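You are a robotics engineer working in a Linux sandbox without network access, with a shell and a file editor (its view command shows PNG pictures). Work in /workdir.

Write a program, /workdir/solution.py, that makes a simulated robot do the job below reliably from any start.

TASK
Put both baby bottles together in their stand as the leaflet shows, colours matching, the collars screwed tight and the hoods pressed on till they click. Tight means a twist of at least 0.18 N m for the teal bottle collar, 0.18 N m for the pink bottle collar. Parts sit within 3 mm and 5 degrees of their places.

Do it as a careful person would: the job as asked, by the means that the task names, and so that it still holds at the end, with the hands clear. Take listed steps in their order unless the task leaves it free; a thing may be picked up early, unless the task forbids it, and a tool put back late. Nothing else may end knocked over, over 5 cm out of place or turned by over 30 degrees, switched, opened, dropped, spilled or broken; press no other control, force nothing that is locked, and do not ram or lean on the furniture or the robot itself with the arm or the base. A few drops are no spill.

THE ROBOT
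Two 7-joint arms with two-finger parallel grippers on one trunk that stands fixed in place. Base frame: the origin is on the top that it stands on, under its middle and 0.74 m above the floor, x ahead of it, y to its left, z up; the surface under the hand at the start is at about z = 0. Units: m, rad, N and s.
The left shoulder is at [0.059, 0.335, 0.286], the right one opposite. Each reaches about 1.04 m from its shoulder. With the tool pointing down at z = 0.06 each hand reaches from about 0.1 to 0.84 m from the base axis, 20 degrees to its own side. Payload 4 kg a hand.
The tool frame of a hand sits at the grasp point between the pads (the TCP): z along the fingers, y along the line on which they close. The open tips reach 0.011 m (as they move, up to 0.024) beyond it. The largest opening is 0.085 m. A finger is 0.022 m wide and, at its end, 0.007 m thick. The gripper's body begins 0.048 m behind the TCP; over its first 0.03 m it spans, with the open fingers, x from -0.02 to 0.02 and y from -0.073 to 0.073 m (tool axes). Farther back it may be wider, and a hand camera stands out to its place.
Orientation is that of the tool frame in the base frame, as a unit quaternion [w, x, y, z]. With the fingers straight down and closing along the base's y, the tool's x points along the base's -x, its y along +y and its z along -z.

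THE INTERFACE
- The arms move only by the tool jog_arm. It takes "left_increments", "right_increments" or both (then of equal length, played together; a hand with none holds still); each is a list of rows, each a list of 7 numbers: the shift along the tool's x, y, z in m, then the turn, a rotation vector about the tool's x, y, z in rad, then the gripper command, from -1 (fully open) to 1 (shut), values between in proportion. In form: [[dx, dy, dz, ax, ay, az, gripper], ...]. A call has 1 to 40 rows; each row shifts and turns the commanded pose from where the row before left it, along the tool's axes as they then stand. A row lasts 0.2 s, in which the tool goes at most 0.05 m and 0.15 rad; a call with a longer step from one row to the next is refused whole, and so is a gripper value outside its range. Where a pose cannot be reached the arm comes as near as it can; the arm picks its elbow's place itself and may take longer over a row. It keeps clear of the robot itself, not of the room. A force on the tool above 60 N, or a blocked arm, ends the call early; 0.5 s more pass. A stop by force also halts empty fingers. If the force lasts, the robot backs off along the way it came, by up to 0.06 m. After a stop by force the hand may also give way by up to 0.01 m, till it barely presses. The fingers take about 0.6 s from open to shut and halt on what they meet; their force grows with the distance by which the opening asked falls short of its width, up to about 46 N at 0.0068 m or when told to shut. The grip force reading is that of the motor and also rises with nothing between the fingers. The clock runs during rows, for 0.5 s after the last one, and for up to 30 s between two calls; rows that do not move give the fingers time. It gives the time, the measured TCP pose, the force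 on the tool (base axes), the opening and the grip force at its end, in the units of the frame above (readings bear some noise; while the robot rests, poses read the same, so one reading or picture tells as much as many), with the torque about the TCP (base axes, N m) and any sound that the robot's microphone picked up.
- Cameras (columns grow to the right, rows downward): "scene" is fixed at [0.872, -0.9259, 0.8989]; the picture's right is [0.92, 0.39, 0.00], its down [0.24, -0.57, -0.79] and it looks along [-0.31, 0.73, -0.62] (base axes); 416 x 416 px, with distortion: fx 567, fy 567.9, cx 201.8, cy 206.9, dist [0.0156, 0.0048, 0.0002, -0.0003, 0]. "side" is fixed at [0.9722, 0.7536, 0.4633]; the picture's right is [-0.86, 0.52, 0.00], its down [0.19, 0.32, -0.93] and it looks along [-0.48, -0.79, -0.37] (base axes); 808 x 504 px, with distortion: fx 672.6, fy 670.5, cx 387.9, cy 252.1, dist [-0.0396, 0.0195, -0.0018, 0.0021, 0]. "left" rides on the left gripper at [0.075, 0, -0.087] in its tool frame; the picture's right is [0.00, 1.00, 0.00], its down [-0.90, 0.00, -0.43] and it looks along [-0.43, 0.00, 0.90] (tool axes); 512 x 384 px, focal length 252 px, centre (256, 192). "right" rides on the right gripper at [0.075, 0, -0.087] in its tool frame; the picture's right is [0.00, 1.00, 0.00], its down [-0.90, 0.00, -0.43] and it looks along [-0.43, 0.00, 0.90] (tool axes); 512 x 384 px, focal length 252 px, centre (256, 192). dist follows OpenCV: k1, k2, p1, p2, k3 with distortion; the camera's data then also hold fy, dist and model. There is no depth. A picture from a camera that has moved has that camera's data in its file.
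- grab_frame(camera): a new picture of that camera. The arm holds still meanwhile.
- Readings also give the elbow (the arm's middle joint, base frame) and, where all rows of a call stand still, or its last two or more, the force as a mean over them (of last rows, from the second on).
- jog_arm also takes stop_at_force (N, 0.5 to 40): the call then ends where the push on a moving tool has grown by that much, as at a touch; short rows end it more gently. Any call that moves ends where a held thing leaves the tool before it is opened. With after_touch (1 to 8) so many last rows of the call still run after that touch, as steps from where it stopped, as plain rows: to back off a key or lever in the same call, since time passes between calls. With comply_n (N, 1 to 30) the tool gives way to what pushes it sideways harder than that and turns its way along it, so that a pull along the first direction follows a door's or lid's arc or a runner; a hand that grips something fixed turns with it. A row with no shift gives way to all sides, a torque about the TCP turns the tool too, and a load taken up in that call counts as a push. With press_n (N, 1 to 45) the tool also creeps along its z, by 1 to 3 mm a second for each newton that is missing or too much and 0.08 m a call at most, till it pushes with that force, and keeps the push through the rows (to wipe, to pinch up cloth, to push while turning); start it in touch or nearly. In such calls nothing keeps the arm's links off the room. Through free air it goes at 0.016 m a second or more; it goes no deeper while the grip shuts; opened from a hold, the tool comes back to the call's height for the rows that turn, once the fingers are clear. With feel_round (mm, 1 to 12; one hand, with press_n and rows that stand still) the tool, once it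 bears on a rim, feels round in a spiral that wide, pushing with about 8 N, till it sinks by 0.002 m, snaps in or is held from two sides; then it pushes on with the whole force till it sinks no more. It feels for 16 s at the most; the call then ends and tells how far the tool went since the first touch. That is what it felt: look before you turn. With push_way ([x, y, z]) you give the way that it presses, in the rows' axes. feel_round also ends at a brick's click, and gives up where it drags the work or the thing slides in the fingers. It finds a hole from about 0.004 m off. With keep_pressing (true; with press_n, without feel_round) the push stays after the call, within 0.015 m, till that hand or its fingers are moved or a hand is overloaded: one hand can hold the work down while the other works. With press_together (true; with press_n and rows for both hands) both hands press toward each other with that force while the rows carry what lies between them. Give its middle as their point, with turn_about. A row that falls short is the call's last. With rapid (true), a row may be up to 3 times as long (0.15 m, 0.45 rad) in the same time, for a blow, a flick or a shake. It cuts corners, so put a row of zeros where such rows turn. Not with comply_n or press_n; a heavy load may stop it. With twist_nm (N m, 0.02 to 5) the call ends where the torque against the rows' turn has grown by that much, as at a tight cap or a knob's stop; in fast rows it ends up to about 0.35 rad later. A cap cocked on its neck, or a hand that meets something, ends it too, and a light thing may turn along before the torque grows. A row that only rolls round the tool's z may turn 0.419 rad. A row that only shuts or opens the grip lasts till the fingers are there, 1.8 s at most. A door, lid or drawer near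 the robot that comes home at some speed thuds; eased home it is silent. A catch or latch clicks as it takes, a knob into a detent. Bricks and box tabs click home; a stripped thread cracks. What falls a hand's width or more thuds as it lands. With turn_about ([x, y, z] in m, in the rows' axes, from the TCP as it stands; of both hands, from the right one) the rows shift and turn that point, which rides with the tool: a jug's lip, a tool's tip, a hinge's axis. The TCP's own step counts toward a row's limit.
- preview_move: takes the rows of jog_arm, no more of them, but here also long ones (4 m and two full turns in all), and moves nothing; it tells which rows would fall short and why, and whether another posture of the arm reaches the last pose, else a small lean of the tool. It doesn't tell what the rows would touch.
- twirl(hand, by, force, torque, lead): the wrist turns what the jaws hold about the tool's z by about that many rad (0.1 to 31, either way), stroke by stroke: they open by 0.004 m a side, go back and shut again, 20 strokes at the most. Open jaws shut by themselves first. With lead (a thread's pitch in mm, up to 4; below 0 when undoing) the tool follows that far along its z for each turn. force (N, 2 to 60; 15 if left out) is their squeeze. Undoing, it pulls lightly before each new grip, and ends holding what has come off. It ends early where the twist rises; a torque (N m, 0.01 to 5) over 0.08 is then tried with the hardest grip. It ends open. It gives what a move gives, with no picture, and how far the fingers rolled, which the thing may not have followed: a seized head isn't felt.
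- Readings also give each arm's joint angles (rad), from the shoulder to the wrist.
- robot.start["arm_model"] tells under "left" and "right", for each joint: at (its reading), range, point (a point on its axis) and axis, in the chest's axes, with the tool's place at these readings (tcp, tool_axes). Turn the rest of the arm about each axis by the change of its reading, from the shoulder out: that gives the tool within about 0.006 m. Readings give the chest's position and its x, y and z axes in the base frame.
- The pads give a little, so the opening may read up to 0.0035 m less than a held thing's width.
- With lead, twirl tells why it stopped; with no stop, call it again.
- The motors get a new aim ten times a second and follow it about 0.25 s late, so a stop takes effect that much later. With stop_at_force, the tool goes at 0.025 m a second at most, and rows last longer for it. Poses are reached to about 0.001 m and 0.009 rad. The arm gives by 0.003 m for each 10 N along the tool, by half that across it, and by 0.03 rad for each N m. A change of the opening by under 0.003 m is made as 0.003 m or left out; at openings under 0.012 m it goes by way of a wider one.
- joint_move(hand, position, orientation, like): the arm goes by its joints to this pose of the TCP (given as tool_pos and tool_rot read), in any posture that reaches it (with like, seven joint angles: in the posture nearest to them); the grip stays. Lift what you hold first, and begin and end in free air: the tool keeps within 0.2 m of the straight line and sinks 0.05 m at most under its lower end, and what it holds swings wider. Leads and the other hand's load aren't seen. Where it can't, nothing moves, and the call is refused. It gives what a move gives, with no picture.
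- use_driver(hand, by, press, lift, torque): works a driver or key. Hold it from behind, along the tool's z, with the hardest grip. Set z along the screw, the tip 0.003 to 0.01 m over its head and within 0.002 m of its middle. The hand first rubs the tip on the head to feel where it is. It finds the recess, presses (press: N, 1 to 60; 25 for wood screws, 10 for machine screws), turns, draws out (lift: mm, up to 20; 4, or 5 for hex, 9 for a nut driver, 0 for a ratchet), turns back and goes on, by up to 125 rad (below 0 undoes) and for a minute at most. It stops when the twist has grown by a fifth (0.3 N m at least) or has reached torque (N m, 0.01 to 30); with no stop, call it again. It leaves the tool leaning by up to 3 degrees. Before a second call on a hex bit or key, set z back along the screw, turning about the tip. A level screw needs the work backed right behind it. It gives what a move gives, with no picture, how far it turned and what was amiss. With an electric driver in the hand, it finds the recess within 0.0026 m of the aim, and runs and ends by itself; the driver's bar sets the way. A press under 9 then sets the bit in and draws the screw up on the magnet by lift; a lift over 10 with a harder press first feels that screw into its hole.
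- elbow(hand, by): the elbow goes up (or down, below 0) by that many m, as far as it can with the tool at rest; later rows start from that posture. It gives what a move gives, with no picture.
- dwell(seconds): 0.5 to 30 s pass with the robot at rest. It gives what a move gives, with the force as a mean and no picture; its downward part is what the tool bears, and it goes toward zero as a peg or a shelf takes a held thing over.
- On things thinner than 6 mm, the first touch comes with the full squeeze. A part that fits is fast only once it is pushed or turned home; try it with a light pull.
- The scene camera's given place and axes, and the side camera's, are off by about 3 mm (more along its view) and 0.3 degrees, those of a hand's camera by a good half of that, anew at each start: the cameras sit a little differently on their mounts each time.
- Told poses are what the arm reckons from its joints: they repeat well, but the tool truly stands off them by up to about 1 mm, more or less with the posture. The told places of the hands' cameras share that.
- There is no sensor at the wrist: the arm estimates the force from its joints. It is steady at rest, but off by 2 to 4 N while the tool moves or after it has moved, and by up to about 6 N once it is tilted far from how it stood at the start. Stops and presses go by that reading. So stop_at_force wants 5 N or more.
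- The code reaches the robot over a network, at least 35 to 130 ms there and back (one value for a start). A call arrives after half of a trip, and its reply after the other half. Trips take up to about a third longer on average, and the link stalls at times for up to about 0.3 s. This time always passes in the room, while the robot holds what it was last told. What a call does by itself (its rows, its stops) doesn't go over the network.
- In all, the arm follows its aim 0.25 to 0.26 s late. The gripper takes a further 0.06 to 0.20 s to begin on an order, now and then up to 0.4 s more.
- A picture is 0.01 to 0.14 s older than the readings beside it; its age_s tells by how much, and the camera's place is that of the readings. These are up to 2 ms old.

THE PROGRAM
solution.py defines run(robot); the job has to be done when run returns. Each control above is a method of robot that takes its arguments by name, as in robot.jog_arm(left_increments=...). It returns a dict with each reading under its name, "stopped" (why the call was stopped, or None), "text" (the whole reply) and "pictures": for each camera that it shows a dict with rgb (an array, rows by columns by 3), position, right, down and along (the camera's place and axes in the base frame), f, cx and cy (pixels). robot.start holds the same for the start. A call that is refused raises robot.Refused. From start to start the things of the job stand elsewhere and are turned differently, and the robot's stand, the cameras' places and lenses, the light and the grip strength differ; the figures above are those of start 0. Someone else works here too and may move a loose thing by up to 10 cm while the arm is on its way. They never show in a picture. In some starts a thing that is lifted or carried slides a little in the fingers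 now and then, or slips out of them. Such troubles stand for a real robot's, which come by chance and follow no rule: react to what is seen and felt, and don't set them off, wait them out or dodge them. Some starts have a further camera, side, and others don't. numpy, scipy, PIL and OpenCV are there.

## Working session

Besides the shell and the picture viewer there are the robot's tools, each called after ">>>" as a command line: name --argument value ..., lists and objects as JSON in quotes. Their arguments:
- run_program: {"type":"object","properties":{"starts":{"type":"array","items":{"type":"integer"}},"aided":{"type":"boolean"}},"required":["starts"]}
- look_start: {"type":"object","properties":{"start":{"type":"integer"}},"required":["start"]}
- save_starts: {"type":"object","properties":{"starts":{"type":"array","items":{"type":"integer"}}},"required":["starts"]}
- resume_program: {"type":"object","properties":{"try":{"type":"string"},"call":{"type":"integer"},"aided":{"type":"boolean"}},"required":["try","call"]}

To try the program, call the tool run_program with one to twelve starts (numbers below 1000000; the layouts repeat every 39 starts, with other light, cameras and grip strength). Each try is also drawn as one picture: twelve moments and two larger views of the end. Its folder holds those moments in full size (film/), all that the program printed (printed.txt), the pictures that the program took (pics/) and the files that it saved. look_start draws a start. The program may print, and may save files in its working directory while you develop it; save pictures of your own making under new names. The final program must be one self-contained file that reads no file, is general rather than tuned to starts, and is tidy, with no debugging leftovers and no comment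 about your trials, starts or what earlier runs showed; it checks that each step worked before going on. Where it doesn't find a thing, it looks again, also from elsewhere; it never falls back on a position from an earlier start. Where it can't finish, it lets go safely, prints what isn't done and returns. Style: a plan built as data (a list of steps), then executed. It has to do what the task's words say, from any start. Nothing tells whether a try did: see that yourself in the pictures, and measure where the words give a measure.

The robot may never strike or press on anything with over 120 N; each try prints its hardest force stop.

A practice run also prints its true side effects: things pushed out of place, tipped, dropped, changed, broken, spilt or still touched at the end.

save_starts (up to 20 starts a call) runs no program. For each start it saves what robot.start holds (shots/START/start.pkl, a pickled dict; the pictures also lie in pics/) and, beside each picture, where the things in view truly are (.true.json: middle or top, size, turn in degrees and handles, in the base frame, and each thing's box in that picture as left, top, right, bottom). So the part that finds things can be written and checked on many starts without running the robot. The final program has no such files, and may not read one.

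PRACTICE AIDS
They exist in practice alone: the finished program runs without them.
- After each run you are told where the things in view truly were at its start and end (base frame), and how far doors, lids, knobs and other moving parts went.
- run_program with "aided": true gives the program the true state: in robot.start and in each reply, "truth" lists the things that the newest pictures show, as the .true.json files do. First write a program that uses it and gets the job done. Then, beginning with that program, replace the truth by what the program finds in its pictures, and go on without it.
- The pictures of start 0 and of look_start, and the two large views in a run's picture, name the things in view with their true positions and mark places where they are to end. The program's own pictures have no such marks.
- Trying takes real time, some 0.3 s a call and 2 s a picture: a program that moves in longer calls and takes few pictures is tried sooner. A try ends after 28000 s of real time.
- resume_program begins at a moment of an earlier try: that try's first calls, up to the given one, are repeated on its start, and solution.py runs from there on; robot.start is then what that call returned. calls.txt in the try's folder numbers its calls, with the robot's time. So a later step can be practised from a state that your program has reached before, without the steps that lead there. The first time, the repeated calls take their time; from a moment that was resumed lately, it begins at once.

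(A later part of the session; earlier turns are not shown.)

```bash
cd /workdir; cat src/d_sight.py src/e_search.py
```

```text
# ---------------------------------------------------------------- pictures

def pinhole(local, focal, centre):
    return centre + focal * local[..., :2] / np.maximum(local[..., 2:], 1e-3)


class View:
    """One picture of a hand camera, with the tool's pose and the fingers masked out."""

    def __init__(self, picture, side, tool, width):
        self.side, self.rgb = side, picture["rgb"]
        axes = np.column_stack([picture[name] for name in ("right", "down", "along")])
        self.told = frame(picture["position"], Rotation.from_matrix(axes).as_matrix())
        self.remount(np.zeros(6))
        self.focal = picture["f"]
        self.centre = np.array([picture["cx"], picture["cy"]]) - 0.5
        self.open, self.maps = np.ones(self.rgb.shape[:2], np.float32), {}
        self.hide(finger_slabs(width), tool)

    def hide(self, solids, pose):
        covered = np.zeros(self.open.shape, np.uint8)
        for corners in solids:
            fill_hull(covered, self.project(carry(pose, corners)))
        self.open *= 1 - cv2.dilate(covered, np.ones((7, 7), np.uint8))

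    def remount(self, mount):
        self.mount, self.camera = mount, self.told @ frame(mount[:3], turn(mount[3:]))
        return self

    def project(self, points):
        return pinhole(carry(inverse(self.camera), points), self.focal, self.centre)

    def spread_out(self, image, corner, step, shape):
        """An image of this view, laid on a level grid whose rows follow x and columns y."""
        lens = np.c_[np.eye(3, 2) * self.focal, np.r_[self.centre, 1]]
        grid = np.c_[[0, step, 0], [step, 0, 0], corner - self.camera[:3, 3]]
        return cv2.warpPerspective(image, lens @ self.camera[:3, :3].T @ grid, shape[::-1],
                                   flags=cv2.INTER_LINEAR | cv2.WARP_INVERSE_MAP)

    def develop(self, balance):
        """Split the picture into tint, coolness and brightness."""
        smooth = cv2.GaussianBlur(np.float32(self.rgb), (0, 0), 0.8)
        self.maps = dict(zip(("tint", "cool", "light"), balance.split(smooth)))
        self.maps["gloom"] = -5 * np.minimum(self.maps["light"], 1.0)
        return self

    def tint_against_wood(self):
        """The tint, less that of the wood round about when it is lit alike."""
        tint, cool, light = (self.maps[name] for name in ("tint", "cool", "light"))
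        wood = (self.open > 0) & (cool < -0.045) & (np.abs(tint) < 0.06) & (light > 0.25)
        light = np.clip(light, 0.3, 2)
        terms = np.stack([np.ones_like(light), light, 1 / light, cool], axis=-1)
        rows, values, factors = terms[wood][::7], tint[wood][::7], np.zeros(4)
        for _ in range(4):
            weighted = rows.T / (1 + ((values - rows @ factors) / 0.008) ** 2) ** 2
            factors = np.linalg.solve(weighted @ rows + 1e-3 * np.eye(4), weighted @ values)
        excess = np.float32(tint - terms @ factors)
        plain = np.float32(wood & (np.abs(excess) < 0.012))
        return excess - cv2.blur(excess * plain, (61, 61)) / (cv2.blur(plain, (61, 61)) + 0.05)

    def remoteness(self, name):
        """How far each pixel is from a colour; about 1 where it stops passing for it."""
        if name not in self.maps:
            colour, maps = COLOURS[name], self.maps
            tint = self.tint_against_wood() if colour.woodlike else maps["tint"]
            gaps = [(tint - np.clip(tint, *colour.tint)) / colour.leeway[0],
                    (maps["cool"] - np.clip(maps["cool"], *colour.cool)) / colour.leeway[1],
                    np.maximum(1 - maps["light"] / colour.least_light, 0) / 0.25]
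            self.maps[name] = np.minimum(np.sqrt(sum(gap ** 2 for gap in gaps)), 5)
        return self.maps[name]


def likeness(remoteness):
    return 1 / (1 + remoteness ** 4)


def fill_hull(image, pixels):
    cv2.fillConvexPoly(image, cv2.convexHull(np.int32(np.clip(pixels, -4e3, 4e3).round())), 1)


def sample(image, pixels):
    flat = np.float32(pixels).reshape(-1, 2)
    grid = np.resize(flat, (len(flat) // 1024 + 1, 1024, 2))
    values = cv2.remap(image, grid, None, cv2.INTER_LINEAR)
    return values.ravel()[:len(flat)].reshape(pixels.shape[:-1])


class Balance:
    """One camera's white balance: paper is to be grey, and the table to have no tint."""

    def __init__(self, views):
        table = np.mgrid[0.35:0.64:0.005, -0.35:0.35:0.005, 0:1].reshape(3, -1).T
        seen = []
        for view in views:
            pixels = view.project(table)
            columns, rows = pixels[sample(view.open, pixels) > 0.99].astype(int).T
            seen.append(np.log(view.rgb[rows, columns] + 1.0))
        seen = np.vstack(seen)
        level = seen.mean(axis=1, keepdims=True)
        self.wood = np.exp(np.median(seen - level, axis=0) + np.median(level))
        self.gains = np.array([1.39, 1.11, 0.7]) / self.wood
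        colours = np.vstack([cv2.blur(view.rgb, (5, 5))[view.open > 0][::7] for view in views])
        tint, cool, light = self.split(colours)
        pale = (np.abs(tint + 0.025) < 0.02) & (np.abs(cool - 0.01) < 0.1) & (light > 0.6)
        if pale.sum() > 200:
            pale &= cool > np.percentile(cool[pale], 85) - 0.04
            self.gains = 1 / np.median(colours[pale], axis=0)

    def split(self, colours):
        def hue(values):
            red, green, blue = np.moveaxis(np.float32(values * self.gains), -1, 0)
            total = red + green + blue + 0.01
            return (red - green + 0.465 * (blue - green)) / total, (blue - green) / total, total

        (tint, cool, total), (wood_tint, _, wood_total) = hue(colours), hue(self.wood)
        return tint - np.float32(wood_tint), cool, total / np.float32(wood_total)


# ---------------------------------------------------------------- fitting outlines

@dataclass
class Trace:
    """Points of a thing that should lie on an edge in one picture."""
    points: np.ndarray
    pixels: np.ndarray
    normals: np.ndarray
    colour: str
    hollow: bool = False

    def only(self, keep):
        return Trace(self.points[keep], self.pixels[keep], self.normals[keep],
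                     self.colour, self.hollow)


def quarter_turned(tangents):
    return tangents[:, ::-1] * [1, -1] / (np.linalg.norm(tangents, axis=1)[:, None] + 1e-9)


def within(hull, pixels):
    normals = quarter_turned(np.roll(hull, -1, axis=0) - hull)
    return (pixels @ normals.T - (hull * normals).sum(axis=1)).max(axis=1) < 0.5


def silhouette(thing, pose, view):
    """The rim of each solid as a camera sees it, less what the other solids cover."""
    hulls, rims = [], []
    for solid in thing.solids:
        points = carry(pose, solid)
        pixels = view.project(points)
        order = cv2.convexHull(np.float32(pixels), returnPoints=False).ravel()
        hulls.append(pixels[order])
        loop = np.r_[order, order[0]]
        sides = np.diff(pixels[loop], axis=0)
        run = np.r_[0, np.cumsum(np.linalg.norm(sides, axis=1))]
        stops = np.arange(0, run[-1], max(3.0, run[-1] / 80))
        side = np.searchsorted(run, stops, "right") - 1
        part = ((stops - run[side]) / (run[side + 1] - run[side]))[:, None]
        rims.append(Trace(points[loop[side]] * (1 - part) + points[loop[side + 1]] * part,
                          pixels[loop[side]] + sides[side] * part,
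                          quarter_turned(sides[side]), thing.colour))
    for rim, own in zip(rims, hulls):
        covered = [within(hull, rim.pixels + rim.normals) for hull in hulls if hull is not own]
        yield rim.only(~np.any(covered, axis=0)) if covered else rim


def traces(thing, pose, view):
    yield from silhouette(thing, pose, view)
    for border in thing.borders:
        points, facing = carry(pose, border.points), border.facing @ pose[:3, :3].T
        rays = view.camera[:3, 3] - points
        pixels = view.project(points)
        along = np.cross(border.outward @ pose[:3, :3].T, facing)
        normals = quarter_turned(view.project(points + along * MM) - pixels)
        faces = (rays * facing).sum(axis=1) > 0.2 * np.linalg.norm(rays, axis=1)
        yield Trace(points, pixels, normals, border.colour, border.hollow).only(faces)


def find_edges(trace, view, span):
    """How far along its normal each point's edge lies, in pixels, and how clear it is."""
    steps = np.arange(-span - 2, span + 3)
    pixels = trace.pixels[:, None] + trace.normals[:, None] * steps[:, None]
    remote = sample(view.remoteness(trace.colour), pixels)
    signal = sample(view.maps["gloom"], pixels) if trace.hollow else remote
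    rise = signal[:, 3:-1] - signal[:, 1:-3] + 0.5 * (signal[:, 4:] - signal[:, :-4])
    clarity = np.tanh(np.maximum(rise, 0) / 1.5) * sample(view.open, pixels)[:, 2:-2]
    clarity *= likeness(np.minimum(remote[:, :-4], remote[:, 1:-3]))
    peaks = (rise[:, 1:-1] >= rise[:, :-2]) & (rise[:, 1:-1] > rise[:, 2:])
    merit = clarity[:, 1:-1] * peaks * np.exp(-0.5 * (steps[3:-3] / span) ** 2)
    rows, best = np.arange(len(merit)), merit.argmax(axis=1) + 1
    before, at, after = (rise[rows, best + shift] for shift in (-1, 0, 1))
    fraction = np.clip(0.5 * (after - before) / np.maximum(2 * at - before - after, 1e-6), -1, 1)
    return best - span + fraction, clarity[rows, best] * peaks[rows, best - 1]


def cover_of(view, others, thing, pose):
    """The pixels where something else stands in front of a thing."""
    cover = np.zeros(view.open.shape, np.uint8)
    eye = view.camera[:3, 3]
    distance = np.linalg.norm(thing.middle_at(pose) - eye)
    for other in others:
        if other is not thing and np.linalg.norm(other.middle - eye) < distance:
            for solid in other.solids:
                fill_hull(cover, view.project(carry(other.pose, solid)))
    return view.open * (1 - cv2.dilate(cover, np.ones((5, 5), np.uint8)))


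def measure(thing, pose, view, visible, span):
    """The visible points of a thing, their normals, and the offset and clarity of their edges."""
    found = [(np.empty((0, 3)), np.empty((0, 2)), np.empty(0), np.empty(0))]
    for trace in traces(thing, pose, view):
        seen = sample(visible, trace.pixels) > 0.99
        trace = trace.only(seen & thing.shown(pose, trace.points))
        if len(trace.points):
            found.append((trace.points, trace.normals, *find_edges(trace, view, span)))
    return [np.concatenate(column) for column in zip(*found)]


def slopes(view, points, normals, pivot):
    """Pixels along each normal for a shift of the points, and for a turn about the pivot."""
    local = carry(inverse(view.camera), points)
    depth = np.maximum(local[:, 2:], 1e-3)
    pull = np.c_[normals, -(normals * local[:, :2]).sum(axis=1) / depth[:, 0]]
    pull = (view.focal * pull / depth) @ view.camera[:3, :3].T
    return np.c_[pull, np.cross(points - pivot, pull)]


def evidence(thing, pose, view, visible, span, pivot):
    """The normal equations of one view for a thing's motion, and how many points met an edge.

    The view itself may be a little out of place, and may show edges a little swollen.
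    """
    points, normals, offsets, clarity = measure(thing, pose, view, visible, span)
    rows = slopes(view, points, normals, pivot)
    rows = np.c_[rows, rows[:, :3] * 0.6 * MM, np.full(len(rows), 0.6)]
    weights = clarity / (1 + (3 * offsets / span) ** 2)
    full, pull = rows.T @ (rows * weights[:, None]), rows.T @ (weights * offsets)
    excuse = full[:6, 6:] @ np.linalg.inv(full[6:, 6:] + np.eye(4))
    return (full[:6, :6] - excuse @ full[6:, :6], pull[:6] - excuse @ pull[6:],
            np.array([clarity @ (np.abs(offsets) < 2), len(offsets)]))


def in_view(view, thing, pose):
    points = np.vstack(thing.solids + [border.points for border in thing.borders])[::5]
    return sample(view.open, view.project(carry(pose, points))).mean() > 0.15


@dataclass
class Fit:
    """A pose, the share of the outline that met an edge, and how many points that was."""
    pose: np.ndarray
    support: float
    points: float


def fit(thing, start, views, spread, others=(), spans=(10, 8, 6, 4, 3, 3), axes=np.eye(3),
        riders=()):
    """Draw a thing's outline onto the edges, within a spread along and about the given axes.

    Riders are parts that sit on it; they move along, and their outlines count too.
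    """
    members = [(thing, start)] + [(rider, rider.pose) for rider in riders]
    sightings = [(member, pose, view, cover_of(view, others, member, pose))
                 for member, pose in members for view in views if in_view(view, member, pose)]
    basis = np.kron(np.eye(2), axes)
    stiffness = basis @ np.diag(1 / np.square(spread)) @ basis.T
    centre, motion, met, count = thing.middle_at(start), np.eye(4), 0, 0
    for span in spans if sightings else ():
        pivot = carry(motion, centre)
        terms = [evidence(member, motion @ pose, view, visible, span, pivot)
                 for member, pose, view, visible in sightings]
        matrix, vector, (met, count) = (sum(column) for column in zip(*terms))
        moved = np.r_[pivot - centre, turn_vector(motion[:3, :3])]
        step = np.linalg.solve(matrix + stiffness, vector - stiffness @ moved)
        motion = frame(pivot + step[:3], turn(step[3:])) @ frame(-pivot) @ motion
    return Fit(motion @ start, met / max(count, 1), met)


def mount_error(views, things, spreads, span):
    """How one camera sits off its told place, from things seen with the hand turned about."""
    matrix = np.diag(1 / np.square([0.001, 0.001, 0.003, 0.002, 0.002, 0.003]))
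    vector = -matrix @ views[0].mount
    for thing, spread in zip(things, spreads):
        joint, pull = np.diag(np.r_[1 / np.square(spread), np.zeros(6)]), np.zeros(12)
        for view in views:
            if in_view(view, thing, thing.pose):
                visible = cover_of(view, things, thing, thing.pose)
                block, push, _ = evidence(thing, thing.pose, view, visible, span, thing.middle)
                axes = view.camera[:3, :3]
                lever = np.cross(axes.T, thing.middle - view.camera[:3, 3]).T
                link = np.c_[np.eye(6), -np.block([[axes, lever], [0 * axes, axes]])]
                joint, pull = joint + link.T @ block @ link, pull + link.T @ push
        excuse = joint[6:, :6] @ np.linalg.inv(joint[:6, :6])
        matrix = matrix + joint[6:, 6:] - excuse @ joint[:6, 6:]
        vector = vector + pull[6:] - excuse @ pull[:6]
    return views[0].mount + np.linalg.solve(matrix, vector)
# ---------------------------------------------------------------- searching

CELL, LAYER = 0.005, 0.006
FREE = (0.01, 0.01, 0.004, 0.3, 0.3, 0.3)
AFLOAT = (0.01, 0.01, 0.01, 0.1, 0.1, 0.1)
RESTING = (0.01, 0.01, 0.0007, 0.1, 0.1, 0.1)
LEVEL = (0.01, 0.01, 0.0003, 0.002, 0.002, 0.2)
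STEADY_TILTS = {"bottle": (0, 55, 90, 180), "vent": (0, 77), "nipple": (0, 112),
                "collar": (0, 90, 180), "hood": (0, 92, 180)}
PROPPED_TILTS = (35, 70, 110, 145)
ALL_WAYS = [UP, -UP] + [unit(spoke + rise * UP) for rise in (1, 0, -1) for spoke in SPOKES[::4]]


class Volume:
    """The space over the table, each cell with the colours that the views show there."""

    def __init__(self, views, low=(0.0, -0.7), high=(1.0, 0.7), top=0.11):
        self.views, self.low, self.shares, self.forgetful = views, np.array(low), {}, False
        x, y = np.float32(np.mgrid[low[0]:high[0]:CELL, low[1]:high[1]:CELL])
        self.cells = np.array([np.dstack([x, y, np.full_like(x, z)])
                               for z in np.arange(0, top, LAYER)])
        self.seen = self.gather(view.open for view in views)

    def gather(self, images):
        """For every cell, the sum of what the images, one for each view, show there."""
        total = np.zeros(self.cells.shape[:3], np.float32)
        for view, image in zip(self.views, images):
            for layer, cells in zip(total, self.cells):
                layer += view.spread_out(image, cells[0, 0], CELL, layer.shape)
        return total

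    def share(self, colour):
        if colour not in self.shares:
            votes = (likeness(view.remoteness(colour)) * view.open for view in self.views)
            self.shares[colour] = self.gather(votes) / (self.seen + 0.5)
        return self.shares[colour]

    def forget(self, thing):
        """Disregard what is seen in the cells that a thing takes up."""
        for seen, cells in zip(self.seen, self.cells):
            seen[thing.gap(cells) < 0.008] = 1e3
        self.shares, self.forgetful = {}, True

    def mean_share(self, colour, points, layers):
        """For every cell of the lowest layers, the mean share of a colour at points set there."""
        share = self.share(colour)
        total = np.zeros((layers, *share.shape[1:]), np.float32)
        steps = np.round(points / [CELL, CELL, LAYER]).astype(int)
        steps = steps[steps[:, 2] < len(share)]
        _, rows, columns = total.shape
        for x, y, z in steps:
            block = share[max(z, 0):][:layers, max(x, 0):rows + x, max(y, 0):columns + y]
            total[:len(block), max(-x, 0):rows - x, max(-y, 0):columns - y] += block
        return total / max(len(steps), 1)


def probes(thing, pose):
    """By colour, points that should show it and points round about that should not."""
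    groups = {}
    if thing.solids:
        levels = np.vstack([np.linspace(solid[0], solid[-1], 2 + int(np.ptp(solid[:, 1]) / 0.02))
                            for solid in thing.profile]) / MM
        groups[thing.colour] = [[circle(0.7 * r, z)[::6] for r, z in levels],
                                [circle(r + 14, z)[::6] for r, z in levels]]
    for border in thing.borders:
        if border.hollow and (pose[:3, :3] @ border.facing[0])[2] < 0.5:
            continue
        inside, outside = groups.setdefault(border.colour, [[], []])
        inside.append((border.points - 0.003 * border.outward)[::2])
        outside.append((border.points + 0.014 * border.outward)[::2])
    for colour, sides in groups.items():
        sides = [carry(pose, np.vstack(points)) for points in sides]
        yield colour, *(points[thing.shown(pose, points)] for points in sides)


def resting_poses(thing, propped):
    """The ways in which a thing may rest, by itself or also propped, over the origin."""
    if not thing.solids:
        return [frame(rotation=turn(UP * yaw)) for yaw in np.radians(np.arange(0, 360, 4))]
    leans = [(tilt, spoke) for tilt in np.radians(STEADY_TILTS[thing.kind])
             for spoke in SPOKES[::2 if np.sin(tilt) > 0.1 else len(SPOKES)]]
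    if propped:
        leans += [(tilt, spoke) for spoke in SPOKES[::4] for tilt in np.radians(PROPPED_TILTS)]
    axes = [np.sin(tilt) * spoke + np.cos(tilt) * UP for tilt, spoke in leans]
    poses = [standing(-axis * thing.height / 2, axis) for axis in axes]
    return [shifted(pose, UP * ((VENT_IN_HOLDER if thing.is_holstered(pose) else 0.005)
                                - thing.lowest_at(pose))) for pose in poses]


def guesses(thing, volume, count, others, perches):
    """The likeliest poses of a thing by colour alone, no two of them alike."""
    found, free = [], perches.copy()
    cells = volume.cells[:len(free)]
    for other in others if thing.solids else ():
        sideways = np.linalg.norm(cells[..., :2] - other.middle[:2], axis=-1)
        if other.kind == thing.kind and other is not thing:
            free &= sideways > 1.2 * thing.radius
        elif other.radius > 0.025 and other is not thing:
            free &= ((sideways > other.radius + 0.4 * thing.radius)
                     | (cells[..., 2] > other.middle[2] + other.height / 2 - 0.02))
    for pose in resting_poses(thing, len(free) > 1):
        scores = np.float32(free)
        for colour, inside, outside in probes(thing, pose):
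            here, around = (volume.mean_share(colour, points, len(free))
                            for points in (inside, outside))
            optional = colour != thing.colour and bool(thing.solids)
            scores *= np.maximum(here - 0.7 * around, 0) + 0.08 * optional
        for _ in range(3):
            z, x, y = np.unravel_index(scores.argmax(), scores.shape)
            found.append((scores[z, x, y], shifted(pose, volume.cells[z, x, y])))
            scores[:, max(x - 8, 0):x + 9, max(y - 8, 0):y + 9] = 0
    kept, axis = [], 2 if thing.solids else 0
    for score, pose in sorted(found, key=lambda entry: -entry[0]):
        near = [other for _, other in kept
                if np.linalg.norm(thing.middle_at(pose) - thing.middle_at(other)) < 0.04]
        alike = any(angle_between(pose[:3, axis], other[:3, axis]) < 0.55 for other in near)
        if score > 0 and len(kept) < count and len(near) < 4 and not alike:
            kept.append((score, pose))
    return kept


def grounded(thing, pose):
    """The nearest pose in which a part truly rests, and how freely it may leave that pose."""
    if not thing.solids:
        return frame(pose[:3, 3] * [1, 1, 0], turn(turn_vector(pose[:3, :3]) * UP)), LEVEL
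    floors = np.array([VENT_IN_HOLDER] if thing.is_holstered(pose) else [0, BOARD_TOP])
    if thing.lowest_at(pose) > floors.max() + 0.01:
        return pose, FREE
    spread, axis = RESTING, pose[:3, 2]
    if thing.is_holstered(pose) or abs(axis[2]) > np.cos(np.radians(4)):
        axis = UP * np.sign(axis[2])
        pose, spread = standing(thing.middle_at(pose) - axis * thing.height / 2, axis), LEVEL
    return shifted(pose, UP * min(floors - thing.lowest_at(pose), key=abs)), spread


def rest(thing, start, views, others=()):
    """Fit a thing that lies or stands about, on the table unless it is clearly propped up."""
    loose = fit(thing, start, views, FREE if thing.solids else LEVEL, others)
    pose, spread = grounded(thing, loose.pose)
    lying = fit(thing, pose, views, spread, others, spans=(4, 3, 3))
    sunken = thing.solids and thing.lowest_at(loose.pose) < -0.004
    return loose if loose.support > lying.support + 0.15 and not sunken else lying


def credit(part, found):
    """A fit's support, less a doubt for a pose that the part can't keep by itself."""
    tilt = np.degrees(angle_between(found.pose[:3, 2], UP))
    lean = min(abs(tilt - steady) for steady in STEADY_TILTS[part.kind])
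    floor = VENT_IN_HOLDER if part.is_holstered(found.pose) else BOARD_TOP
    aloft = part.lowest_at(found.pose) > floor + 0.005
    return found.support - 0.1 * aloft - np.interp(lean, (0, 28, 40), (0, 0.04, 0.12))


def refit(thing, start, views, others):
    """Fit a thing where it rests; a small part that fits badly is tried every way up."""
    best = rest(thing, start, views, others)
    if thing.solids and thing.kind != "bottle" and credit(thing, best) < 0.78:
        bulk, height = thing.bulk_at(best.pose), BULK_HEIGHTS[thing.kind]
        rivals = [rest(thing, standing(bulk - axis * height, axis), views, others)
                  for axis in ALL_WAYS]
        rival = max(rivals, key=lambda found: credit(thing, found) * (found.points > 25))
        if credit(thing, rival) > credit(thing, best) + 0.04:
            return rival
    return best


def search(thing, volume, others, perches):
    """The best fit of a thing with its underside in one of some cells, or None."""
    best, best_merit = None, 0
    for score, pose in guesses(thing, volume, 12, others, perches):
        if 0.8 * score ** 0.5 < best_merit:
            break
        found = rest(thing, pose, volume.views, others)
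        merit = (credit(thing, found) if thing.solids else found.support) * score ** 0.5
        mistaken = any(thing.is_mistaken_for(other, found.pose) for other in others)
        if found.support > 0.35 and found.points > 25 and merit > best_merit and not mistaken:
            best, best_merit = found, merit
    return best
```

```bash
cd /workdir; cat src/f_arm.py src/g_scene.py
```

```text
# ---------------------------------------------------------------- the arms

LEAST_ELBOW_BEND = 0.25
GIVE = 0.0004
STRIDE, CARRYING_STRIDE = 0.045, 0.023
EASY_POSTURE = np.array([0.0, 0.45, 0.0, 1.3, 0.0, 1.4, 0.0])


class Setback(Exception):
    """Something went wrong that a fresh look and another try may mend."""


class Chain:
    """The kinematics of one arm, to foresee where its joints and links will go."""

    def __init__(self, model, chest):
        self.zero = np.array(model["at"])
        self.limits = np.array(model["range"])
        self.limits[3, 0] = LEAST_ELBOW_BEND
        self.points = carry(chest, model["point"])
        self.axes = np.array([unit(axis) for axis in model["axis"]]) @ chest[:3, :3].T
        self.tool = chest @ frame(model["tcp"], np.array(model["tool_axes"]).T)

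    def forward(self, joints):
        """The tool's pose, and a point on and the direction of each joint's axis."""
        moved, points, axes = np.eye(4), np.empty((7, 3)), np.empty((7, 3))
        for i, change in enumerate(joints - self.zero):
            points[i], axes[i] = carry(moved, self.points[i]), moved[:3, :3] @ self.axes[i]
            rotation = turn(self.axes[i] * change)
            moved = moved @ frame(self.points[i] - rotation @ self.points[i], rotation)
        return moved @ self.tool, points, axes

    def follow(self, joints, poses):
        """The joint angles along a path, or None where the arm can't keep to it."""
        least_slack, trail = np.minimum(0.15, self.slack(joints) - 0.03), [joints]
        for pose in poses:
            for _ in range(6):
                tool, points, axes = self.forward(joints)
                spin = cv2.Rodrigues(pose[:3, :3] @ tool[:3, :3].T)[0].ravel()
                error = np.r_[pose[:3, 3] - tool[:3, 3], spin]
                if np.abs(error).max() < 0.002:
                    break
                jacobian = np.vstack([np.cross(axes, tool[:3, 3] - points).T, axes.T])
                step = np.linalg.solve(jacobian @ jacobian.T + 1e-4 * np.eye(6), error)
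                joints = joints + jacobian.T @ step
            else:
                return None
            if (self.slack(joints) < least_slack).any() or np.abs(joints - trail[-1]).max() > 0.6:
                return None
            trail.append(joints)
        return trail[1:]

    def slack(self, joints):
        """How far each joint is from the nearer end of its range."""
        return np.minimum(joints - self.limits[:, 0], self.limits[:, 1] - joints)

    def link_balls(self, joints):
        """Balls that cover the arm from its shoulder to its wrist."""
        shoulder, elbow, wrist = self.forward(joints)[1][[1, 3, 5]]
        points = np.vstack([np.linspace(shoulder, elbow, 8), np.linspace(elbow, wrist, 7)])
        return np.c_[points, np.full(len(points), 0.06)]


def glide(start, goal, laps=0, stride=STRIDE):
    """Poses one row apart from start to goal; laps adds full turns about the vertical."""
    (yaw, lean), (last_yaw, last_lean) = yaw_and_lean(start), yaw_and_lean(goal)
    spin = wrapped(last_yaw - yaw) + 2 * np.pi * laps
    shift, sway = goal[:3, 3] - start[:3, 3], np.linalg.norm(last_lean - lean)
    rotation = np.hypot(spin, sway) + 0.5 * min(abs(spin), sway)
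    count = max(1, int(np.ceil(max(np.linalg.norm(shift) / stride, rotation / 0.14))))
    return [tool_pose(start[:3, 3] + shift * s, yaw + spin * s, lean + (last_lean - lean) * s)
            for s in np.arange(1, count + 1) / count]


def through(poses, stride=STRIDE):
    """Poses one row apart along a line of waypoints."""
    return [pose for start, goal in zip(poses, poses[1:]) if not np.allclose(start, goal)
            for pose in glide(start, goal, stride=stride)]


def rolled(start, angle, pace):
    """Poses one row apart that turn a tool about its own z."""
    count = max(1, int(np.ceil(abs(angle) / pace)))
    return [start @ frame(rotation=turn(UP * angle * (i + 1) / count)) for i in range(count)]


class Arm:
    """One arm: its latest readings, and the part that it holds with its pose in the tool."""

    def __init__(self, rig, side):
        self.rig, self.side, self.outward = rig, side, 1 if side == "left" else -1
        start = rig.robot.start
        chest = frame(start["chest position"], np.array(start["chest axes"]).T)
        self.chain = Chain(start["arm_model"][side], chest)
        self.shoulder = self.chain.points[1]
        self.asked, self.girth = FULL_OPENING, 0.0
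        self.load = self.seat = self.taken_at = None

    def reading(self, name):
        return np.array(self.rig.reply[f"{self.side}_{name}"])

    @property
    def pose(self):
        w, *vector = self.reading("tool_rot")
        angle = 2 * np.arctan2(np.linalg.norm(vector), w)
        return frame(self.reading("tool_pos"), turn(unit(vector) * angle))

    @property
    def yaw(self):
        return yaw_and_lean(self.pose)[0]

    @property
    def width(self):
        return float(self.reading("grip_width"))

    @property
    def joints(self):
        return self.reading("joint angles")

    def is_gripping(self, force=1.0):
        return self.width > 0.004 and self.reading("grasp_force") > force

    def rows(self, poses):
        grip = float(np.clip(1 - 2 * self.asked / FULL_OPENING, -1, 1))
        steps = [inverse(before) @ after for before, after in zip([self.pose] + poses, poses)]
        return [[*map(float, step[:3, 3]), *map(float, turn_vector(step[:3, :3])), grip]
                for step in steps]

    def play(self, poses, **options):
        return self.rig.play({self: poses}, **options)

    def move(self, poses):
        """Go through free air; a load is carried gently, so that it isn't flung if it slips."""
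        self.rig.move({self: through([self.pose] + poses, CARRYING_STRIDE) if self.load else poses})

    def open_to(self, width):
        self.asked = float(np.clip(width, 0, FULL_OPENING))
        self.play([self.pose])

    def is_wound_up(self):
        """Whether the elbow has drifted to one side, or the shoulder or the wrist bent over."""
        return abs(self.joints[2]) > 0.35 or self.joints[[1, 5]].min() < 0

    def unwind(self, pose):
        """Go by the joints into an easy posture, from free air to a pose in free air."""
        x, y, _ = pose[:3, 3] - self.shoulder
        like = EASY_POSTURE.copy()
        like[0] = np.arctan2(y, x) * self.chain.axes[0, 2]
        orientation = np.roll(Rotation.from_matrix(pose[:3, :3]).as_quat(), 1)
        with suppress(self.rig.robot.Refused):
            self.rig.reply = self.rig.robot.joint_move(
                hand=self.side, position=pose[:3, 3].tolist(), orientation=orientation.tolist(),
                like=like.tolist())
        self.follow_load()

    def grip(self, part, girth, force=2.0):
        """Shut the fingers till they hold a part with some force; returns whether they hold it."""
        for squeeze in GRIPS[part.kind].squeezes:
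            if not self.is_gripping(force) and max(girth - squeeze, 0) < self.asked:
                self.open_to(girth - squeeze)
        self.girth = girth
        return self.is_gripping()

    def take(self, part, seat):
        self.load, self.seat, self.taken_at, part.state = part, seat, self.pose, "held"

    def unload(self, state):
        """Stop counting on the part in the fingers."""
        part, self.load = self.load, None
        part.state = state
        part.squash(1.0)
        return part

    def follow_load(self):
        """Keep track of a held part; a grip that has gone slack is tightened."""
        if self.load:
            part, self.load = self.load, None
            part.pose = self.pose @ self.seat
            holding = self.is_gripping() or self.grip(part, self.girth)
            self.load = part
            if not holding:
                raise Setback(f"the {self.unload('lost').name} slipped out of the fingers")

    def press(self, poses, force):
        """Push along the fingers through some poses, yielding to any sideways load."""
        sideways = self.reading("force") * [1, 1, 0] * GIVE / 2
        self.play([shifted(pose, sideways) for pose in poses], press_n=force)

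    def ease_off(self):
        """Take back as much as the arm gave under a push."""
        for _ in range(8):
            if self.reading("force")[2] < 5:
                break
            self.play([shifted(self.pose, self.reading("force") * GIVE * [0.5, 0.5, 1])])

    def feel_towards(self, goal, stride=0.004):
        """Go straight on till something is touched; returns how far short of the goal that was."""
        for force in (6, 7):
            stopped = self.play(glide(self.pose, goal, stride=stride), stop_at_force=force)
            short = float(np.linalg.norm(goal[:3, 3] - self.pose[:3, 3]))
            if not stopped or short < 0.015:
                break
        return short

    def feel_round(self):
        """Feel round on a rim for the way down."""
        self.play([self.pose] * 10, press_n=10, feel_round=5, push_way=(-self.pose[2, :3]).tolist())
        self.ease_off()


class Rig:
    """The robot's two arms behind one stream of replies."""

    def __init__(self, robot):
        self.robot, self.reply = robot, robot.start
        self.arms = [Arm(self, side) for side in ("left", "right")]

    def other(self, arm):
        return self.arms[1 - self.arms.index(arm)]

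    def arms_for(self, point):
        return sorted(self.arms, key=lambda arm: np.linalg.norm(point - arm.shoulder))

    def loaded_arms(self):
        return [arm for arm in self.arms if arm.load]

    def play(self, paths, **options):
        """Take arms through their poses together; returns why that stopped, or None."""
        count = max(len(poses) for poses in paths.values())
        paths = {arm: poses + poses[-1:] * (count - len(poses)) for arm, poses in paths.items()}
        for first in range(0, count, 40):
            parts = {arm: poses[first:first + 40] for arm, poses in paths.items()}
            rows = {f"{arm.side}_increments": arm.rows(poses) for arm, poses in parts.items()}
            try:
                self.reply = self.robot.jog_arm(**rows, **options)
            except self.robot.Refused as refusal:
                raise Setback(f"a move was refused: {refusal}") from refusal
            stopped = self.reply["stopped"]
            for arm in self.arms:
                arm.follow_load()
            if stopped:
                return stopped
            for arm, poses in parts.items():
                miss = inverse(arm.pose) @ poses[-1]
                astray = np.linalg.norm(miss[:3, 3]) > 0.012 and "press_n" not in options
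                if astray or np.linalg.norm(turn_vector(miss[:3, :3])) > 0.1:
                    return f"the {arm.side} arm fell short"
        return None

    def move(self, paths):
        """Take arms through free air, and let them settle."""
        stopped = self.play({arm: poses + poses[-1:] for arm, poses in paths.items()})
        if stopped:
            raise Setback(stopped)
# ---------------------------------------------------------------- the scene

FAR = 0.05
CLUTTER_TOP = 0.1
# How far the table's middle and its front strip lie ahead of the leaflet, which is at the back.
TABLE_MIDDLE, TABLE_FRONT = 0.26, 0.46
ROBOT_POSTS = [(0.0, 0.0, 0.04, 0.3), (0.06, 0.33, 0.05, 0.25), (0.06, -0.33, 0.05, 0.25)]


class Scene:
    """Where everything on the table is believed to be."""

    def __init__(self):
        self.leaflet, self.stand = make_leaflet(), make_stand()
        self.parts = {(kind, hue): make_part(kind, hue) for kind in PROFILES for hue in HUES}
        self.holders, self.bumps, self.ghosts = {}, [], []
        self.clutter = None

    def located(self):
        """The parts that stand or lie at a known place."""
        return [part for part in self.parts.values() if part.state not in ("lost", "held")]

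    def stack(self, hue):
        return [part for part in self.located() if part.hue == hue and part.has_reached("set")]

    def place_of(self, part):
        """The pose that a part has when it sits in the stand."""
        tight = part.kind == "collar" and part.state == "fastened"
        height = TIGHT_COLLAR if tight else SEATS[part.kind].home
        return standing(carry(self.stand.pose, [HOLE_OFFSET[part.hue], 0, height]))

    def is_on_neck(self, part):
        """Whether this is a collar so nearly in place that lifting it might lift the bottle."""
        off = np.linalg.norm(part.middle - part.middle_at(self.place_of(part)))
        return part.kind == "collar" and off < 0.02 and part.pose[2, 2] > 0.85

    def free_place(self, part, near):
        """A place near a given pose where a part can stand; a vent only stands in a holder."""
        if part in self.holders:
            return standing((*self.holders[part][:2], VENT_IN_HOLDER))
        steps = np.vstack([np.zeros(3)] + [SPOKES[::3] * far for far in (0.02, 0.04, 0.07)])
        spots = part.middle_at(near) * [1, 1, 0] + UP * 0.02 + steps
        room = np.minimum(self.gap(spots), self.clutter_gap(spots))
        costs = [self.hazard(spot) + 6 * np.linalg.norm(step) for spot, step in zip(spots, steps)]
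        return standing(spots[np.argmax(100 * room - costs)] * [1, 1, 0])

    def neighbours(self, part):
        """The loose parts that may be in the way of fingers round a part, the nearest first."""
        body = carry(part.pose, np.vstack(part.solids))
        gaps = {other: other.gap(body).min() for other in self.located()
                if other is not part and other.state == "loose"
                and not other.is_holstered(other.pose)}
        return sorted((other for other in gaps if gaps[other] < 0.035), key=gaps.get)

    def put(self, thing, pose):
        """Take note of where a loose thing is, and of what goes with it."""
        thing.pose, thing.state = pose, "loose"
        if thing is self.stand:
            for part in self.located():
                if part.has_reached("set"):
                    part.pose = self.place_of(part)
        elif thing.is_holstered(pose) and abs(pose[2, 3] - VENT_IN_HOLDER) < 0.005:
            self.holders[thing] = (*pose[:2, 3], 0.029, HOLDER_TOP)

    def sort_twins(self):
        """Vents and nipples are alike; each goes with the hue whose parts are nearer."""
        for kind in ("vent", "nipple"):
            twins = [self.parts[kind, hue] for hue in HUES]
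            lean = [np.mean([np.linalg.norm(part.middle - twin.middle) * HOLE_OFFSET[part.hue]
                             for part in self.located() if part.kind not in ("vent", "nipple")])
                    if twin.pose is not None else 0 for twin in twins]
            if lean[0] > lean[1]:
                twins[0].pose, twins[1].pose = twins[1].pose, twins[0].pose
                twins[0].state, twins[1].state = twins[1].state, twins[0].state

    def map_clutter(self, views):
        """Take for clutter whatever isn't wood at a hand's height, and isn't a known thing."""
        for view, part in product(views, self.located()):
            view.hide(part.solids, part.pose)
        for view in views:
            view.hide([LEAFLET_FACE], self.leaflet.pose)
        volume = Volume(views, top=0.07)
        filled = (volume.share("wood")[-1] < 0.15) & (volume.seen[-1] > 1.5)
        filled &= self.gap(volume.cells[-1]) > 0.02
        filled = cv2.morphologyEx(np.uint8(filled), cv2.MORPH_OPEN, np.ones((3, 3), np.uint8))
        self.clutter = volume.low, CELL * cv2.distanceTransform(1 - filled, cv2.DIST_L2, 5)

    def clutter_gap(self, points):
        if self.clutter is None:
            return points[..., 2] - CLUTTER_TOP
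        low, distances = self.clutter
        sideways = sample(distances, ((points[..., :2] - low) / CELL)[..., ::-1])
        return box_gap(sideways - CELL, points[..., 2] - CLUTTER_TOP)

    def forwardness(self, point):
        """0 for a point behind the table's middle, 1 and more for one near its front edge."""
        ahead = carry(inverse(self.leaflet.pose), point)[0]
        return max(ahead - TABLE_MIDDLE, 0) / (TABLE_FRONT - TABLE_MIDDLE)

    def hazard(self, point):
        """A cost for a fall from a point: by the stand or the leaflet, or towards the edge."""
        below = point * [1, 1, 0] + UP * 0.02
        cramped = 1 - min(self.stand.gap(below), self.leaflet.gap(below)) / 0.07
        return max(cramped, 0) + 1.3 * self.forwardness(point)

    def gap(self, points, without=None):
        """How far points are from all that is known to be on the table, up to FAR."""
        gaps = np.where(points[..., 2] > 0.001, FAR, -FAR)
        for x, y, radius, top in ROBOT_POSTS + self.bumps + list(self.holders.values()):
            sideways = np.hypot(points[..., 0] - x, points[..., 1] - y) - radius
            gaps = np.minimum(gaps, np.maximum(sideways, points[..., 2] - top))
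        for thing in [self.leaflet, self.stand] + self.located():
            if thing is not without and thing.pose is not None:
                extent = thing.height / 2 + thing.radius if thing.solids else 0.32
                near = np.square(points - thing.middle).sum(axis=-1) < (extent + FAR) ** 2
                gaps[near] = np.minimum(gaps[near], thing.gap(points[near]))
        return gaps
```

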